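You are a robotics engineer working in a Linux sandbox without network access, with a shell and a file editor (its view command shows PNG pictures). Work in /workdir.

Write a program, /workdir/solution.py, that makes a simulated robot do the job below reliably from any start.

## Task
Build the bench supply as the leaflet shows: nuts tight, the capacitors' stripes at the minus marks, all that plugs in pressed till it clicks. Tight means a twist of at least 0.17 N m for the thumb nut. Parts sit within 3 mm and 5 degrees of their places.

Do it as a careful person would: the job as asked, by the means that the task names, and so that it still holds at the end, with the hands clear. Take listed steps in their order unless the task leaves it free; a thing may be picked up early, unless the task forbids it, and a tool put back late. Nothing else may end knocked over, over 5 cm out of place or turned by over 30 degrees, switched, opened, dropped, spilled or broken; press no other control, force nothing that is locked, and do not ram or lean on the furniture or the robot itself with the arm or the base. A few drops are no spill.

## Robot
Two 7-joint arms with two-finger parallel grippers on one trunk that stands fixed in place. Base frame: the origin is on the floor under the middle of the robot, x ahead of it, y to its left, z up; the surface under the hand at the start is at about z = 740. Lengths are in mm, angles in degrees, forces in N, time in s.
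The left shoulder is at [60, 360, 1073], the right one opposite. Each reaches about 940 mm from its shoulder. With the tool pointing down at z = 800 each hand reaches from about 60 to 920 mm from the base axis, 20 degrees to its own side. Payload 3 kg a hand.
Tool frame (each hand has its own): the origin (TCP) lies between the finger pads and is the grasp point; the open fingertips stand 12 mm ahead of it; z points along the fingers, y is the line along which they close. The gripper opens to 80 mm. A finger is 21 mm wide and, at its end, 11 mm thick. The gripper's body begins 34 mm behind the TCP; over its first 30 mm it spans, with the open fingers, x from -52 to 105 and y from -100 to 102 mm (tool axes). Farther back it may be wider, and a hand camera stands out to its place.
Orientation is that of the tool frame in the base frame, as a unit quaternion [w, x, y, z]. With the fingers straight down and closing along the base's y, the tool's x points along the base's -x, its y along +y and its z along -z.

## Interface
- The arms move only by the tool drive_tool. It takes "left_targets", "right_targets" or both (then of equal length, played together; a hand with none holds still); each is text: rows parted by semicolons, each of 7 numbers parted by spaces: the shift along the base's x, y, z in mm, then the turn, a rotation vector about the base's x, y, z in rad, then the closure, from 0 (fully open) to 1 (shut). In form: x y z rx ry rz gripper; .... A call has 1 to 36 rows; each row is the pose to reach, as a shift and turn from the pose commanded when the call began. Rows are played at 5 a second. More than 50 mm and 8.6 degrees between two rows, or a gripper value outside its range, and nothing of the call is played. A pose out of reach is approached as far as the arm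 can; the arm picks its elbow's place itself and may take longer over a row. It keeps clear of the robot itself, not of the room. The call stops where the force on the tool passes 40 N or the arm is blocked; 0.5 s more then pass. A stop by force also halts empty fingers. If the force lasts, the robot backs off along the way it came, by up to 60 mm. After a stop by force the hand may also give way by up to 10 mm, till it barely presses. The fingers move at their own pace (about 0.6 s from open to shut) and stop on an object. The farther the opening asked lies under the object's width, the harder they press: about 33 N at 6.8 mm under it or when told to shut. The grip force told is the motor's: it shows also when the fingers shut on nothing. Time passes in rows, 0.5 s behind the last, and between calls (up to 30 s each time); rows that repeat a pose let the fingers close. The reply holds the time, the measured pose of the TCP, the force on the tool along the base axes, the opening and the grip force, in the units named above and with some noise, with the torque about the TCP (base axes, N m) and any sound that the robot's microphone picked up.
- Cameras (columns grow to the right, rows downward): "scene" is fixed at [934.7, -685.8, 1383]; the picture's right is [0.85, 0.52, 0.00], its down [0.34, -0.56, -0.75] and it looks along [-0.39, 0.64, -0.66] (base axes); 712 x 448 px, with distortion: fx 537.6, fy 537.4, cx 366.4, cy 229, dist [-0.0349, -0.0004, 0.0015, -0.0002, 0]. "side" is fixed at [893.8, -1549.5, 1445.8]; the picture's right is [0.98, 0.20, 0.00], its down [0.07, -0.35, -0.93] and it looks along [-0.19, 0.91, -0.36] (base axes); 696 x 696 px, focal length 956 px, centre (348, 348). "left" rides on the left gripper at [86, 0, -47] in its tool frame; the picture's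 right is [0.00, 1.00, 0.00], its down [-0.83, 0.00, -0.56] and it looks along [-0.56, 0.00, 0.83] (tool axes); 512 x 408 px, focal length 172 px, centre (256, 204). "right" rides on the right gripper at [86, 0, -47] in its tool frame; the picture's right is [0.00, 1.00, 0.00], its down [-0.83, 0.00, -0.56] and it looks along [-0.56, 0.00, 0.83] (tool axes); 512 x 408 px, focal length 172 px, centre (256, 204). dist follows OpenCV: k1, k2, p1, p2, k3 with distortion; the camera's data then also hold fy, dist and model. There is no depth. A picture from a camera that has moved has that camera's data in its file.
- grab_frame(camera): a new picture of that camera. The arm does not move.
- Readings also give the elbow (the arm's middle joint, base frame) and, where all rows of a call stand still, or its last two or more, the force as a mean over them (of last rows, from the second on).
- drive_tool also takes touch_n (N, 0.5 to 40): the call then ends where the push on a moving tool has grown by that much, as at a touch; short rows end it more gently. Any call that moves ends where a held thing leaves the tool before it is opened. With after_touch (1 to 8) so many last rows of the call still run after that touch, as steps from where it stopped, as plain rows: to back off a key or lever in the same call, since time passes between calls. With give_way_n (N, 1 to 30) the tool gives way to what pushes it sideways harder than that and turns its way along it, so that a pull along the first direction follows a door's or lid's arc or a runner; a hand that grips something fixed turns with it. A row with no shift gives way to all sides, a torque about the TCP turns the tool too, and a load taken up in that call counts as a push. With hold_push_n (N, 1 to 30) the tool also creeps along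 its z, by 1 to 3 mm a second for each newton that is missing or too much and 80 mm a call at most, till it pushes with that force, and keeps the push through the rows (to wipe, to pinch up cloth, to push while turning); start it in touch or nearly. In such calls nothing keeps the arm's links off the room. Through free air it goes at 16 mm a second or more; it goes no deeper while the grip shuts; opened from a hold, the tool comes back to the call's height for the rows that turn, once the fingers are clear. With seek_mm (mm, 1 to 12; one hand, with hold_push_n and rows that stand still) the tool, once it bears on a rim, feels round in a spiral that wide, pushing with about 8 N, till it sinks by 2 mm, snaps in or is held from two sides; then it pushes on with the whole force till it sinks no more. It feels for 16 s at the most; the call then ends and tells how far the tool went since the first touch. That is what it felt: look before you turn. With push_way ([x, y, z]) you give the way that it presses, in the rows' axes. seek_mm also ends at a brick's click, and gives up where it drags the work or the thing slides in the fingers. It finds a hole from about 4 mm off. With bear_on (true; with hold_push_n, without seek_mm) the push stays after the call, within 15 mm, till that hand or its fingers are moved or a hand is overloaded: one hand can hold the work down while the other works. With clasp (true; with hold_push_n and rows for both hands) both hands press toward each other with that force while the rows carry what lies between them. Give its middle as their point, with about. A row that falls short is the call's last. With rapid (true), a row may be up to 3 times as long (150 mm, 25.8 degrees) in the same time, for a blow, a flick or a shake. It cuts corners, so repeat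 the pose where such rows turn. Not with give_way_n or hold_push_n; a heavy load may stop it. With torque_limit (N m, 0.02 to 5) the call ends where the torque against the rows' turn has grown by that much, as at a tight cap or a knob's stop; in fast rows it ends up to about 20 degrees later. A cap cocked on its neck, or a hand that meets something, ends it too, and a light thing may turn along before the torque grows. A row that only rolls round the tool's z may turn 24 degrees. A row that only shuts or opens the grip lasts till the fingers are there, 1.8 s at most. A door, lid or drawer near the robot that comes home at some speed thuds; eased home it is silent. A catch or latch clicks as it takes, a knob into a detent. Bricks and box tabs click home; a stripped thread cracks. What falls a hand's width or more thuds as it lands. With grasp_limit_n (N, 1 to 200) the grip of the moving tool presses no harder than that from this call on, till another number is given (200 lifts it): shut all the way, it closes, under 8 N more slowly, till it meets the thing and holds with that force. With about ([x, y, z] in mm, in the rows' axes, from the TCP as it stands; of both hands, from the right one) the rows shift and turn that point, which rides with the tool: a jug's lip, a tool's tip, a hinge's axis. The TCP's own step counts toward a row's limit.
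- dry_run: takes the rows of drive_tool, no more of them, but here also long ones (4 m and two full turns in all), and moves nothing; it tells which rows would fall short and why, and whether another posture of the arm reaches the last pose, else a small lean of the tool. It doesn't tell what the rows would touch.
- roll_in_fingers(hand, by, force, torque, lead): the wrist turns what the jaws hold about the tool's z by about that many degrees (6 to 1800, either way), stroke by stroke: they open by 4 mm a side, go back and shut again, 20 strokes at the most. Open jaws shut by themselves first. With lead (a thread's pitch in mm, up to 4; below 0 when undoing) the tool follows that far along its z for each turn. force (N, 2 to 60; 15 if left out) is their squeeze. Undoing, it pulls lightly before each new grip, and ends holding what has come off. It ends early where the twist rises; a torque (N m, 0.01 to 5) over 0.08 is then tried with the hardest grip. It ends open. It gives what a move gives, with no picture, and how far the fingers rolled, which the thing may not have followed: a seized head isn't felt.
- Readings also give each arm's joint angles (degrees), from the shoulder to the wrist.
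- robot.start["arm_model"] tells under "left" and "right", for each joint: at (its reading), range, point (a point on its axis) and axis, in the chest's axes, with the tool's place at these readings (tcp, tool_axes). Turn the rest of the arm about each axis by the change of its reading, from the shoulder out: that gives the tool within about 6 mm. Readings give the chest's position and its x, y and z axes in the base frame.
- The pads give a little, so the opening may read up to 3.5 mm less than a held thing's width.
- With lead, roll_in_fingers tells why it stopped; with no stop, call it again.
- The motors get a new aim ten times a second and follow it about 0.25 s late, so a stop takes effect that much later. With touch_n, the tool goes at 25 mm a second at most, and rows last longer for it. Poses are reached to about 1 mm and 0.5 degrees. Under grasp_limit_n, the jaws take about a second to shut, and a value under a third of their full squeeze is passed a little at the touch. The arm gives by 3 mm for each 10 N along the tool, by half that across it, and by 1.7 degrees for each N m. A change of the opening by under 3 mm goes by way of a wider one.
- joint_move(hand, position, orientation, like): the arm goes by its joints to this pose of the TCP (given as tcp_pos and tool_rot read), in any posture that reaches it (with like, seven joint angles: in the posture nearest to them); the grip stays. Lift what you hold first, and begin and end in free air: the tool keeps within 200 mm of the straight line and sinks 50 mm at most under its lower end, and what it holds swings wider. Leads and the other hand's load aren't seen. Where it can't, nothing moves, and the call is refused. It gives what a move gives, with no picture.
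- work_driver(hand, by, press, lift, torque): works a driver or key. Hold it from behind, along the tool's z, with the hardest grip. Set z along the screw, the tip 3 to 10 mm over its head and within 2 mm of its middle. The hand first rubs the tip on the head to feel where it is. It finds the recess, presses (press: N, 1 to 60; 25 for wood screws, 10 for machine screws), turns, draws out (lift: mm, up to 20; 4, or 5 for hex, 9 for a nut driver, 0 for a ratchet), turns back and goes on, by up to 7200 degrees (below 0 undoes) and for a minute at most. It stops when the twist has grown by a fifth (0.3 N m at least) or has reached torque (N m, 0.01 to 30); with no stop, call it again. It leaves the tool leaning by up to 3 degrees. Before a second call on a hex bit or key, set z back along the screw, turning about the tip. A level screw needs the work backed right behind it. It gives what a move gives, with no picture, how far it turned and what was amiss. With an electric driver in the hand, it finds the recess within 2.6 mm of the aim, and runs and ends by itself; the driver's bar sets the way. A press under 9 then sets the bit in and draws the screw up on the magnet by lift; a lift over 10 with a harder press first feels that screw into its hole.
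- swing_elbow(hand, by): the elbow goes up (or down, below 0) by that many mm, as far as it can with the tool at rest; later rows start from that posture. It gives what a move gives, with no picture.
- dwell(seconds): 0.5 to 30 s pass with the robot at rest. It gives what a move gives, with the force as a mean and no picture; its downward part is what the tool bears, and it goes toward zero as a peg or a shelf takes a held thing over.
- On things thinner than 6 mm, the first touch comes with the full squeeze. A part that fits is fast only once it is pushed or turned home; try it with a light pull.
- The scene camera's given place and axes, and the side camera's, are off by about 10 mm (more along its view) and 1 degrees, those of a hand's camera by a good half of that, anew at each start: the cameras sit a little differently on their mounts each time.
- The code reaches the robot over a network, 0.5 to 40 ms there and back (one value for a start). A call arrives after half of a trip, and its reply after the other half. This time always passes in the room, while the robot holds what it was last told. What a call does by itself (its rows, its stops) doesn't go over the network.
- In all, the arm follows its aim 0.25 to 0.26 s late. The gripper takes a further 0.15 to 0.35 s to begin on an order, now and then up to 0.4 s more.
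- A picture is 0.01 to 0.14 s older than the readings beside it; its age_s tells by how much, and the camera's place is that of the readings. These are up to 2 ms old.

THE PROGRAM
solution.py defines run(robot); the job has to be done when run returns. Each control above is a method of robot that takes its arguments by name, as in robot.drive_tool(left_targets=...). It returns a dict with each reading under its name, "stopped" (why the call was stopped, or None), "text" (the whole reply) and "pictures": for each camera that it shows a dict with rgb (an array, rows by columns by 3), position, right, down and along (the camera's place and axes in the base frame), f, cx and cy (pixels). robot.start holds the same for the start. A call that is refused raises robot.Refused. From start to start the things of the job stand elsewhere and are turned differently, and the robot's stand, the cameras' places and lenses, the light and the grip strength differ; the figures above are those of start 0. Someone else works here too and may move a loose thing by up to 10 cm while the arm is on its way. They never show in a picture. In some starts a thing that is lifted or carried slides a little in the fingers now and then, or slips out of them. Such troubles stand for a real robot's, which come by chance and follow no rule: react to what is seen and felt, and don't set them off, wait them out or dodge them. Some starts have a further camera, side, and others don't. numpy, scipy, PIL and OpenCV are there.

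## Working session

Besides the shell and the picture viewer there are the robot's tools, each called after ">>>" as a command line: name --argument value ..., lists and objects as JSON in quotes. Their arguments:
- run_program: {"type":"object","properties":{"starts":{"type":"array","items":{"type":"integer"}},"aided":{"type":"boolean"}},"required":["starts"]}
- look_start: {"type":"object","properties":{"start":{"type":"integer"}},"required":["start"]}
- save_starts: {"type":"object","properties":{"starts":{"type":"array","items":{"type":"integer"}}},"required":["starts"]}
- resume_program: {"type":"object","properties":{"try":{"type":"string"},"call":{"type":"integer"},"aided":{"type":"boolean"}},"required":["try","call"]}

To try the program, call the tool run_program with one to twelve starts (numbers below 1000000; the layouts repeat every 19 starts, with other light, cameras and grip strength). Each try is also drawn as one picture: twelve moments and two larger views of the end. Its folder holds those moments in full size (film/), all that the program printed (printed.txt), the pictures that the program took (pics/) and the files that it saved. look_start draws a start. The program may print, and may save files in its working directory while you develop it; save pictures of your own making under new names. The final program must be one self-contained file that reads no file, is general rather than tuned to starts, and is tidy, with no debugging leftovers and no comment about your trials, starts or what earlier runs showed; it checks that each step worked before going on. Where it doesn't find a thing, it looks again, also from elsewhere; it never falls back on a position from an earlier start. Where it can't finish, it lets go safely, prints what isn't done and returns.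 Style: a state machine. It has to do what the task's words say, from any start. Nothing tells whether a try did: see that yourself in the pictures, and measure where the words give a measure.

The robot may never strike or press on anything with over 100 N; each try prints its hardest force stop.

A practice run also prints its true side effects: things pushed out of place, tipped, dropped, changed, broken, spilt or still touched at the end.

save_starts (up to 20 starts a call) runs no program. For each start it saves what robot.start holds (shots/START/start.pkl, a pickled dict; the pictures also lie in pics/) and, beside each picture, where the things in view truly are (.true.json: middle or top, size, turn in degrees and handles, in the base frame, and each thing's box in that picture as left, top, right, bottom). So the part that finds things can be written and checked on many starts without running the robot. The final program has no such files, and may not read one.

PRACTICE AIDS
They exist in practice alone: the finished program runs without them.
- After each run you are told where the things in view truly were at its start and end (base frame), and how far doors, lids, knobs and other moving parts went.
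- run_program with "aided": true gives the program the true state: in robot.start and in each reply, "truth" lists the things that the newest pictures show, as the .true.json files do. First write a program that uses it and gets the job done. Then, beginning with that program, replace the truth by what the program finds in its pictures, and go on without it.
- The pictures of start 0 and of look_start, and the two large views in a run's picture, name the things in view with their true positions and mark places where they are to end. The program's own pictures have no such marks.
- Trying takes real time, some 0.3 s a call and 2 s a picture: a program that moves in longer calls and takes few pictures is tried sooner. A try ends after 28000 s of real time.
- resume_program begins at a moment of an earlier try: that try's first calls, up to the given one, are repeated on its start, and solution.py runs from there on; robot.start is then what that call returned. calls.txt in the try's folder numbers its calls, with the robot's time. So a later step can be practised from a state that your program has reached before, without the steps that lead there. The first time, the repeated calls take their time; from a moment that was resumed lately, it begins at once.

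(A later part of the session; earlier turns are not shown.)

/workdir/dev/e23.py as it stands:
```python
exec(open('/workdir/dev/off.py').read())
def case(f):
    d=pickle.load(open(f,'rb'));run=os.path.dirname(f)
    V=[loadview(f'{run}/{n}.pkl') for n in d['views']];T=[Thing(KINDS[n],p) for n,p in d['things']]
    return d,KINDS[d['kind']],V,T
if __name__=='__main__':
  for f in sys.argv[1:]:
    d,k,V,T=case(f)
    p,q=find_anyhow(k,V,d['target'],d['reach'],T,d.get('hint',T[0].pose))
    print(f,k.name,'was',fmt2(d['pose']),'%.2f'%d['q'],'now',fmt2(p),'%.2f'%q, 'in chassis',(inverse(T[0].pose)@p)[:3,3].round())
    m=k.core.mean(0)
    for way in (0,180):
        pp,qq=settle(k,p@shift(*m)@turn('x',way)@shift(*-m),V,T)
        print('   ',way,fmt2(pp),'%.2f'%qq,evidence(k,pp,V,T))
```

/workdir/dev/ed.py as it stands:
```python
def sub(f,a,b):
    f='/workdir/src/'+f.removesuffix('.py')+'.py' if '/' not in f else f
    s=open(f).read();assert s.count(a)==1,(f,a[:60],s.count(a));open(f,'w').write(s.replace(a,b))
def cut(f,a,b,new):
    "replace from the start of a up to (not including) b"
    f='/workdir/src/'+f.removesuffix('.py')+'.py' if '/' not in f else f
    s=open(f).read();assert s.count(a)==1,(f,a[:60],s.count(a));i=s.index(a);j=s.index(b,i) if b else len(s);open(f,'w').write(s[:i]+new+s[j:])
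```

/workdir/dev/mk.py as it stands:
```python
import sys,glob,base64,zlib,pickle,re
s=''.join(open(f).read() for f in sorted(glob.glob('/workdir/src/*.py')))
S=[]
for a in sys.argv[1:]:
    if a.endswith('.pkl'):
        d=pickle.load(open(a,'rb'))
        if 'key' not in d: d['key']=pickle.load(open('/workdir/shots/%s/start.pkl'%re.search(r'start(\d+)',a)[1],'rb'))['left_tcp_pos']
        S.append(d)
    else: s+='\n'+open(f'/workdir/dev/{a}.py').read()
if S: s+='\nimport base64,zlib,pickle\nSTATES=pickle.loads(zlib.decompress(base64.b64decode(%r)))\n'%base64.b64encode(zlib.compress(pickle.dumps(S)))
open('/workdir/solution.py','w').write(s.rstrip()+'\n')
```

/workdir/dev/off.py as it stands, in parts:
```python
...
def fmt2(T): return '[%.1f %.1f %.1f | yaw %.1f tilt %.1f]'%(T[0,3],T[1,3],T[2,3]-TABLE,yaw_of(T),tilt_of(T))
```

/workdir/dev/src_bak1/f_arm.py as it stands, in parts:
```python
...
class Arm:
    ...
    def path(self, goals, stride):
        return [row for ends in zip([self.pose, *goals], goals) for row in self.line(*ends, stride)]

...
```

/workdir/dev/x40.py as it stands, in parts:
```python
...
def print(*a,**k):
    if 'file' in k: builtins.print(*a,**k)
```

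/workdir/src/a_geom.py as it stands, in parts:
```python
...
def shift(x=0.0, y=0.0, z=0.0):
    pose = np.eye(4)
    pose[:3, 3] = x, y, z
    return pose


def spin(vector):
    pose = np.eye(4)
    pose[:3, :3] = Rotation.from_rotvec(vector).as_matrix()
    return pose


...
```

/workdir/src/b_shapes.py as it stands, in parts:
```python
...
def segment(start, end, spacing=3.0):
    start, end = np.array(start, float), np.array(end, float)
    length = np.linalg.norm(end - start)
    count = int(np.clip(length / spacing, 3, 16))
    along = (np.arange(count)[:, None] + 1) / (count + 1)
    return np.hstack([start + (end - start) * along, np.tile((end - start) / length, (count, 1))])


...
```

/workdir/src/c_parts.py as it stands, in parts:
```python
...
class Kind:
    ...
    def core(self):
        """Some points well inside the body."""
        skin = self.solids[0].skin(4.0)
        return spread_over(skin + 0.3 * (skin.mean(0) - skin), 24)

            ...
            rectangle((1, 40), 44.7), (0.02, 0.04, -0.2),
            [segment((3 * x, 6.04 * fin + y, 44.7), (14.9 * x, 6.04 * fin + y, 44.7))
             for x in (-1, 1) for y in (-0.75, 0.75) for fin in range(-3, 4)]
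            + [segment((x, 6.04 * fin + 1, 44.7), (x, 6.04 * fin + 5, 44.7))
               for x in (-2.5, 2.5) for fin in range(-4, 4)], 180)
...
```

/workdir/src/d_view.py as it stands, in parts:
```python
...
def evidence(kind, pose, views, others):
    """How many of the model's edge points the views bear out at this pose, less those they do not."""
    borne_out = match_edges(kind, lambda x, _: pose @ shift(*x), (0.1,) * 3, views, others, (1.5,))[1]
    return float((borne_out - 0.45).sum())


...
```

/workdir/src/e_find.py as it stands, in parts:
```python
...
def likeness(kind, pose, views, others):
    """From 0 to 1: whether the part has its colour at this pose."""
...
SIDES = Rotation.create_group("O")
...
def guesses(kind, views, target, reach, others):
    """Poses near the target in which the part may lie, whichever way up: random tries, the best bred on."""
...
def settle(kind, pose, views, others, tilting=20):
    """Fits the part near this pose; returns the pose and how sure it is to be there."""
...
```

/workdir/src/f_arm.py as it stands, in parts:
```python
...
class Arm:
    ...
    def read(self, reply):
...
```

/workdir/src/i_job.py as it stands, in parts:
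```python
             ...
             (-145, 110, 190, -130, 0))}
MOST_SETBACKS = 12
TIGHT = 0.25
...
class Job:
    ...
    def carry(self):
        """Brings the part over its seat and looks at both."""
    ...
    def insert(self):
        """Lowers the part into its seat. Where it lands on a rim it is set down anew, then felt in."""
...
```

```bash
cd /workdir; cat dev/hook.py dev/trace.py dev/x40.py dev/x41.py
```

```text
import pickle, time, os
def log(*a): print(*a,file=open('log.txt','a'))
def fmt(T): return '[%.1f %.1f %.1f | yaw %.1f tilt %.1f]'%(T[0,3],T[1,3],T[2,3]-TABLE,yaw_of(T if T[2,2]>0 else T@turn('y',180)),tilt_of(T if T[2,2]>0 else T@turn('y',180)))
import re
class Spy:
    def __init__(s,r): s.r=r;s.start=r.start;s.Refused=r.Refused;s.n=0;s.t=0;s.truth=r.start.get('truth')
    def __getattr__(s,k):
        f=getattr(s.r,k)
        def g(**kw):
            rep=f(**kw)
            if k!='dry_run': s.n+=1
            s.t=rep.get('time',s.t)
            if rep.get('truth'): s.truth=rep['truth']
            if k=='grab_frame': return rep
            h=kw.get('hand') or ('left' if 'left_targets' in kw else 'right' if 'right_targets' in kw else None)
            o={a:b for a,b in kw.items() if not a.endswith('targets') and a!='hand'}
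            ex=[l for l in rep['text'].split('\n') if not re.match(r'(time|left|right|chest)[ _:]',l)]
            rows=kw.get(f'{h}_targets','').split(';')
            if h and 'time' in rep:
                print(h,rep[h+'_tcp_pos'],rep[h+'_tool_rot'],rep[h+'_joint angles'],rep[h+'_elbow'],file=open('joints.txt','a'))
                p=rep[h+'_tcp_pos'];log('   #%d t=%.0f %s %s n=%d last=%s %s -> %.1f %.1f %.1f F%s M%s op %.1f g %.0f %s'%(s.n,rep['time'],k[:5],h[0],len(rows),[round(float(v),1) for v in rows[-1].split()[:3]],o or '',p[0],p[1],p[2]-TABLE,rep[h+'_wrist_force'],rep[h+'_moment'],rep[h+'_opening'],rep[h+'_grasp_force'],' / '.join(ex)))
            else: log('   #%d'%s.n,k,o,rep['text'].replace('\n',' / ')[:400])
            return rep
        return g
_look=Arm.look;_cnt=[0]
def _look2(self):
    v=_look(self);_cnt[0]+=1;v.name='w%03d_%s'%(_cnt[0],self.side)
    pickle.dump(dict(rgb=v.rgb,told=v.told,tool=v.tool,opening=v.opening,pose=v.pose,f=v.focal,bench=v.bench_colour,truth=self.robot.truth if hasattr(self.robot,'n') else None),open(v.name+'.pkl','wb'));log('   look',v.name);return v
Arm.look=_look2
def overlay(v,things,name=None,others=(),k=4):
    px=np.vstack([edge_pixels(v,t.kind,t.pose,[o for o in list(things)+list(others) if o is not t])[1] for t in things])
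    if not len(px): return
    lo=np.maximum(px.min(0)-14,0).astype(int);hi=(px.max(0)+14).astype(int);k=min(500/(hi-lo)[0],400/(hi-lo)[1])
    im=cv2.resize(v.rgb[lo[1]:hi[1],lo[0]:hi[0],::-1],None,fx=k,fy=k,interpolation=cv2.INTER_CUBIC)
    for a in px: cv2.circle(im,tuple(((a-lo+.5)*k-.5).round().astype(int).tolist()),1,(255,0,255),-1)
    im=im[::-1,::-1].copy()
    if name: cv2.putText(im,name,(3,14),0,.5,(0,255,255),1);cv2.imwrite('o_%s.png'%name,im)
    return im
def B(u,w,z): return np.array([(u+w)*.70711,(w-u)*.70711,z])
TR={'supply chassis':('CHASSIS',0),'ring transformer':('RING',0),'clamp disc':('DISC',0),'board spacer':('SPACER',0),'regulator board':('BOARD',12),'cooling fan':('FAN',0),'thumb nut':('NUT',0),'smoothing capacitor':('CAPACITOR',11),'square rectifier':('RECTIFIER',11),'cube relay':('RELAY',32),'fuse carrier':('FUSE',32),'heat sink':('SINK',32)}
def from_truth(tr): return [Thing(globals()[TR[t['name']][0]],placed(*t['centre'][:2],TABLE+TR[t['name']][1],t['yaw'])) for t in tr if t['name'] in TR]
def dump_state(j,f):
    b=j.bench;pickle.dump(dict(key=j.robot.start['left_tcp_pos'],things=[(t.kind.name,t.pose,b.things.index(t.base) if t.base else None) for t in b.things],leaflet=b.leaflet,outline=b.outline,holes=[(t.kind.name,t.pose) for t in b.holes],seen={k.name:p for k,p in b.last_seen.items()},mounts={a.side:a.mount for a in j.arms},colours={a.side:a.bench_colour for a in j.arms},todo=len(j.todo),arm=j.arm.side,plugged=[b.things.index(t) for t in j.plugged],sounds=list(j.sounds)),open(f,'wb'))
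def load_state(j,S):
    K={v.name:v for v in globals().values() if isinstance(v,Kind) and v is not STRIPED};T=[Thing(K[n],p) for n,p,_ in S['things']]
    for t,(_,_,i) in zip(T,S['things']): t.base=None if i is None else T[i]
    b=j.bench=Bench(T[0]);b.things=T;b.leaflet=S['leaflet'];b.outline=S['outline'];b.holes=[Thing(K[n],p) for n,p in S['holes']];b.last_seen={K[n]:p for n,p in S['seen'].items()};j.todo=j.todo[len(j.todo)-S['todo']:]
    j.plugged=[T[i] for i in S['plugged']];j.sounds+=S['sounds']
    for a in j.arms: a.mount=S['mounts'][a.side];a.bench_colour=S['colours'][a.side]
    j.arms.sort(key=lambda a:a.side!=S['arm'])
def plan_text(j,p):
    g=p.grasp;return '%s %s %s score %.2f ease %.2f/%.2f w %.0f skew %d z %.0f lean %.0f->%.0f bank %.0f yaw %.0f->%.0f open %d/%d cost %.2f %s'%(p.thing.kind.name,p.step.fixing.name,p.arm.side,p.score,p.pick.ease,p.end.ease,g.width,g.skew,g.pose[2,3],p.pick.stance[4],p.end.stance[4],p.pick.stance[5],p.pick.stance[3],p.end.stance[3],round(p.pick.opening),round(p.end.opening),g.cost,fmt2(p.thing.pose))
def fmt2(T): return '[%.1f %.1f %.1f | yaw %.1f tilt %.1f]'%(T[0,3],T[1,3],T[2,3]-TABLE,yaw_of(T),tilt_of(T))
def _wrap_state(name):
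    f=getattr(Job,name)
    def g(self,*a):
        t0=time.process_time()
        if self.robot.t>globals().get('CAP',1500) and name=='choose': log('!! CAP');return State.FINISH
        log('>>',name,self.todo[0].kind.name if self.todo else '')
        try: r=f(self,*a)
        except Exception as e: log('!! TROUBLE',name,repr(e));raise
        if name in('choose','recover') and self.plan and r in(State.PICK,State.CARRY): log('plan',plan_text(self,self.plan),'cpu %.0f'%(time.process_time()-t0))
        if name=='survey':
            log('stock',[(t.kind.name,fmt(t.pose)) for t in self.bench.things if t.base is None],'missing',[k.name for k in self.bench.missing()],'cpu %.0f'%(time.process_time()-t0),'call',self.robot.n)
        if name=='locate' and self.located: log('judge located',self.located.kind.name,fmt2(self.located.pose))
        if name in('survey','check'): dump_state(self,'st_%03d.pkl'%self.robot.n)
        return r
    setattr(Job,name,g)
for _s in State:
    if _s is not State.DONE: _wrap_state(_s.value)
import sys
_fit=fit
def fit(kind,pose,views,others=(),freedom=None,axes=None,**k):
    p,q=_fit(kind,pose,views,others,freedom,axes,**k);who=sys._getframe(1).f_code.co_name
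    if who.startswith(('check','follow')) or who=='<genexpr>' and sys._getframe(2).f_code.co_name=='check_hold':
        A=axes if axes is not None else pose;d=(carry(p,kind.middle)-carry(pose,kind.middle))@A[:3,:3];r=np.degrees(twist(pose,p))@A[:3,:3]
        log('fit',who.replace('<genexpr>','check_slid'),kind.name,d.round(1),r.round(1),'%.2f'%q)
    return p,q
_judge=judge
def judge(kind,pose,views,others):
    p,q=_judge(kind,pose,views,others);who=sys._getframe(1).f_code.co_name
    if who in('pick','check'): log('judge',who,kind.name,(inverse(pose)@p)[:3,3].round(1),'%.1f'%wrap(yaw_of(p)-yaw_of(pose)),'%.2f'%q)
    return p,q
_anyhow=find_anyhow
def find_anyhow(kind,views,target,reach,others,hint):
    t0=time.process_time();p,q=_anyhow(kind,views,target,reach,others,hint);log('judge anyhow',kind.name,[v.name[:4] for v in views],target.round(),reach,fmt2(p),carry(p,kind.middle).round(),'%.2f'%q,'cpu %.0f'%(time.process_time()-t0))
    pickle.dump(dict(kind=kind.name,views=[v.name for v in views],target=target,reach=reach,hint=hint,things=[(t.kind.name,t.pose) for t in others],pose=p,q=q),open('any_%s.pkl'%views[0].name[:4],'wb'));return p,q
_drive=Arm.drive;_job=[None]
def _drive2(self,*a,**k):
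    r=_drive(self,*a,**k);j=_job[0]
    if j and self.held is not None and j.plan and ('touch_n' in k or 'hold_push_n' in k):
        S=j.bench.seat(j.plan.step);e=self.pose@self.held;log('      err',((e-S)[:3,3]@turn('z',yaw_of(j.bench.chassis.pose))[:3,:3]).round(1),(np.degrees(twist(S,e))@S[:3,:3]).round(1))
    return r
Arm.drive=_drive2
def make_job(robot):
    j=_job[0]=Job(Spy(robot))
    near=[S for S in globals().get('STATES',[]) if np.linalg.norm(np.array(S['key'])-robot.start['left_tcp_pos'])<2 or robot.start['time']>1]
    if near:
        load_state(j,near[0]);j.survey=lambda:State.CHOOSE
        if robot.start['time']<1:
            j.arms[1].swing(j.arms[1].home,HOME_POSTURE);j.unwind()
    return j
_hp=Bench.hiding_places
Bench.hiding_places=lambda s,k:_hp(s,k)[:globals().get('PLACES',6)]
def run(robot):
    j=make_job(robot);j.run();log('END',len(j.todo),j.sounds)
# practice only: lets parts fall in mid-carry to exercise the recovery; nuts are not tightened
CAP=globals().get('CAP2',4200)
DROP_P=globals().get('DROP_P',{RING:.0,BOARD:.0,PANEL:.5,SPACER:.5,DISC:.7})
_st=dict(n=None,t0=0,dropped=False,noway=0,gone=[],rng=None)
_carry=Job.carry;_choose=Job.choose;_finish=Job.finish
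def carry2(j):
    s=_st;step=j.plan.step;arm=j.arm
    if s['rng'] is None: s['rng']=np.random.default_rng(int(abs(j.robot.start['left_tcp_pos'][0]*10)+j.arms[0].mount[0,3]*1000+50000))
    rng=s['rng']
    if s['n']!=len(j.todo): s.update(n=len(j.todo),dropped=rng.random()>DROP_P.get(step.kind,1),noway=0,t0=j.robot.t,did=False)
    if not s['dropped']:
        s['dropped']=s['did']=True;s['t0']=j.robot.t
        rows=j.bench.route(arm,raised(j.goal(),step.entry+20),j.plan.thing,arm.held)
        k=int(min(rng.integers(2,11),len(rows)-2));rows=rows[:k+4]
        kw=arm.rows(rows);key=next(iter(kw));R=kw[key].split('; ')
        R=R[:k]+[' '.join(r.split()[:6]+['%.3f'%closure_for(j.plan.grasp.width+14)]) for r in R[k:]]
        arm.read(j.robot.drive_tool(**{key:'; '.join(R)}));arm.closure=closure_for(j.plan.grasp.width+14)
        log('!! DROP',step.kind.name,'row',k,'at',(arm.pose@arm.held)[:3,3].round())
        raise Slip('test drop')
    return _carry(j)
def skip(j,why):
    s=_st;step=j.todo[0];log('!! FAIL',step.kind.name,why,'%.0f s'%(j.robot.t-s['t0']))
    if step.kind in(SPACER,BOARD,PANEL,RING): return _finish(j)
    j.todo.pop(0);b=j.bench
    if not b.missing():
        t=j.located if j.located in b.things else b.loose(step.kind)[0];t.base=b.chassis
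    else: b.things.append(Thing(step.kind,b.last_pose(step.kind) if why!='lost' else shift(-500,0,0),b.chassis))
    j.located,j.blocked,j.setbacks=None,[],0;j.sounds.clear();s.update(n=None,t0=j.robot.t,noway=0)
    return State.CHOOSE
def choose2(j):
    s=_st
    if j.todo and s['n']==len(j.todo) and s.get('did'):
        if j.robot.t-s['t0']>520: return skip(j,'time')
        if s['noway']>=NOWAY: return skip(j,'noway')
        if j.setbacks>MOST_SETBACKS: return skip(j,'setbacks')
    try: return _choose(j)
    except Trouble as e:
        s['noway']+='no way' in str(e);raise
NOWAY=globals().get('NOWAY',1)
_locate=Job.locate
def locate2(j):
    r=_locate(j)
    return skip(j,'lost') if r is State.FINISH else r
_tick=Job.tick_off
def tick2(j,t):
    if _st.get('did') and _st['n']==len(j.todo): log('!! OK',t.kind.name,'%.0f s'%(j.robot.t-_st['t0']),'setbacks',j.setbacks)
    return _tick(j,t)
def fasten2(j):
    j.arm.held=None;return State.RELEASE
Job.carry=carry2;Job.choose=choose2;Job.locate=locate2;Job.tick_off=tick2;Job.fasten=fasten2
PLACES=4
import builtins
def print(*a,**k):
    if 'file' in k: builtins.print(*a,**k)
DROP_P={RING:.0,BOARD:.0,PANEL:.6,SPACER:.0,DISC:.7,NUT:.2,RELAY:.5,CAPACITOR:.6}
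```

```bash
cd /workdir; cp -r src dev/src_bak10
python3 - <<'E'
import sys;sys.path.insert(0,'dev')
from ed import *
sub('c_parts','''            [segment((3 * x, 6.04 * fin + y, 44.7), (14.9 * x, 6.04 * fin + y, 44.7))
             for x in (-1, 1) for y in (-0.75, 0.75) for fin in range(-3, 4)]
''','''            [line for x in (-1, 1) for y in np.add.outer(6.04 * np.arange(-3, 4), (-0.75, 0.75)).flat
             for line in (segment((3 * x, y, 44.7), (14.9 * x, y, 44.7)), segment((14.9 * x, y, 0), (14.9 * x, y, 44.7), 9))]
''')
sub('i_job','MOST_SETBACKS = 12','MOST_SETBACKS = 20')
E
export OMP_NUM_THREADS=1; time python3 dev/e34.py runs/033_start107/any_w186.pkl runs/033_start106/any_w165.pkl runs/033_start105/any_w165.pkl
```

```text
runs/033_start107/any_w186.pkl heat sink was [788.1 -204.5 46.9 | yaw -45.4 tilt 90.0] 0.52 now [779.5 -212.9 46.8 | yaw 134.5 tilt 90.0] 0.84 9s
     heat sink REST right score 0.48 ease 1.00/1.00 w 50 skew 0 z 37 lean 25->-39 bank 0 yaw -45->0 open 62/62 cost 0.08 [779.5 -212.9 46.8 | yaw 134.5 tilt 90.0] 6s
runs/033_start106/any_w165.pkl heat sink was [699.3 -93.8 35.8 | yaw 32.9 tilt 90.0] 0.39 now [697.4 -120.1 9.2 | yaw -52.3 tilt 0.0] 0.37 10s
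     heat sink PLUG right score 0.94 ease 1.00/1.00 w 50 skew 0 z 36 lean 0->0 bank 0 yaw -52->-51 open 62/62 cost 0.00 [697.4 -120.1 9.2 | yaw -52.3 tilt 0.0] 0s
runs/033_start105/any_w165.pkl heat sink was [704.9 -89.2 46.3 | yaw -173.4 tilt 108.5] 0.53 now [705.9 -127.4 40.6 | yaw 116.9 tilt 106.1] 0.46 10s
     heat sink REST right score -0.02 ease 1.00/1.00 w 50 skew 0 z 16 lean -0->15 bank -18 yaw 141->150 open 62/62 cost 0.15 [705.9 -127.4 40.6 | yaw 116.9 tilt 106.1] 12s
real	0m48.638s
user	0m43.405s
sys	0m5.164s
```

View /workdir/dev/a.png

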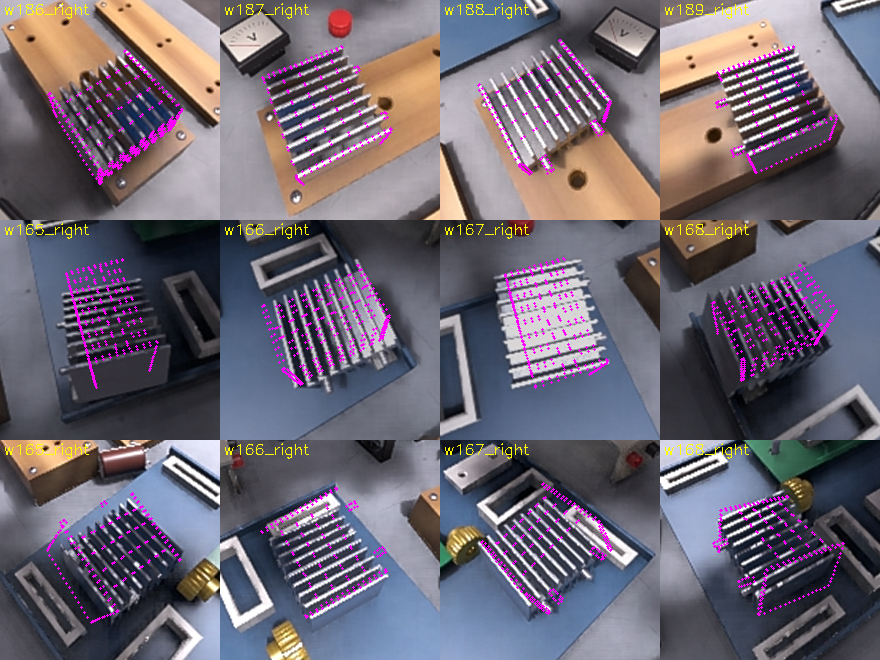

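```bash
cd /workdir; cat > dev/e37.py <<'E'
exec(open('/workdir/dev/e23.py').read().split("if __name__")[0])
for f in sys.argv[1:]:
    d,k,V,T=case(f);print(f)
    G=guesses(k,V,d['target'],d['reach'],T)
    R=[settle(k,g,V,T) for g in G]
    for g,(p,q) in zip(G,R): print('  ',carry(g,k.middle).round(),fmt2(g),'->',carry(p,k.middle).round(),fmt2(p),'%.2f'%q)
    p,q=max(R,key=lambda r:r[1])
    for it in range(3):
        m=k.core.mean(0)
        C=[settle(k,p@shift(*m)@spin(w)@shift(*-m),V,T) for w in SIDES.as_rotvec()]+[settle(k,p@shift(*s*6*a),V,T) for a in np.eye(3) for s in(-1,1)]+[(p,q)]
        p,q=max(C,key=lambda r:r[1]);print(' it',carry(p,k.middle).round(),fmt2(p),'%.2f'%q,evidence(k,p,V,T),likeness(k,p,V,T))
E
export OMP_NUM_THREADS=1; nohup python3 dev/e37.py runs/033_start106/any_w165.pkl runs/033_start105/any_w165.pkl > /tmp/e37.out 2>&1 &
python3 dev/mk.py hook trace
```

```text
(no output)
```

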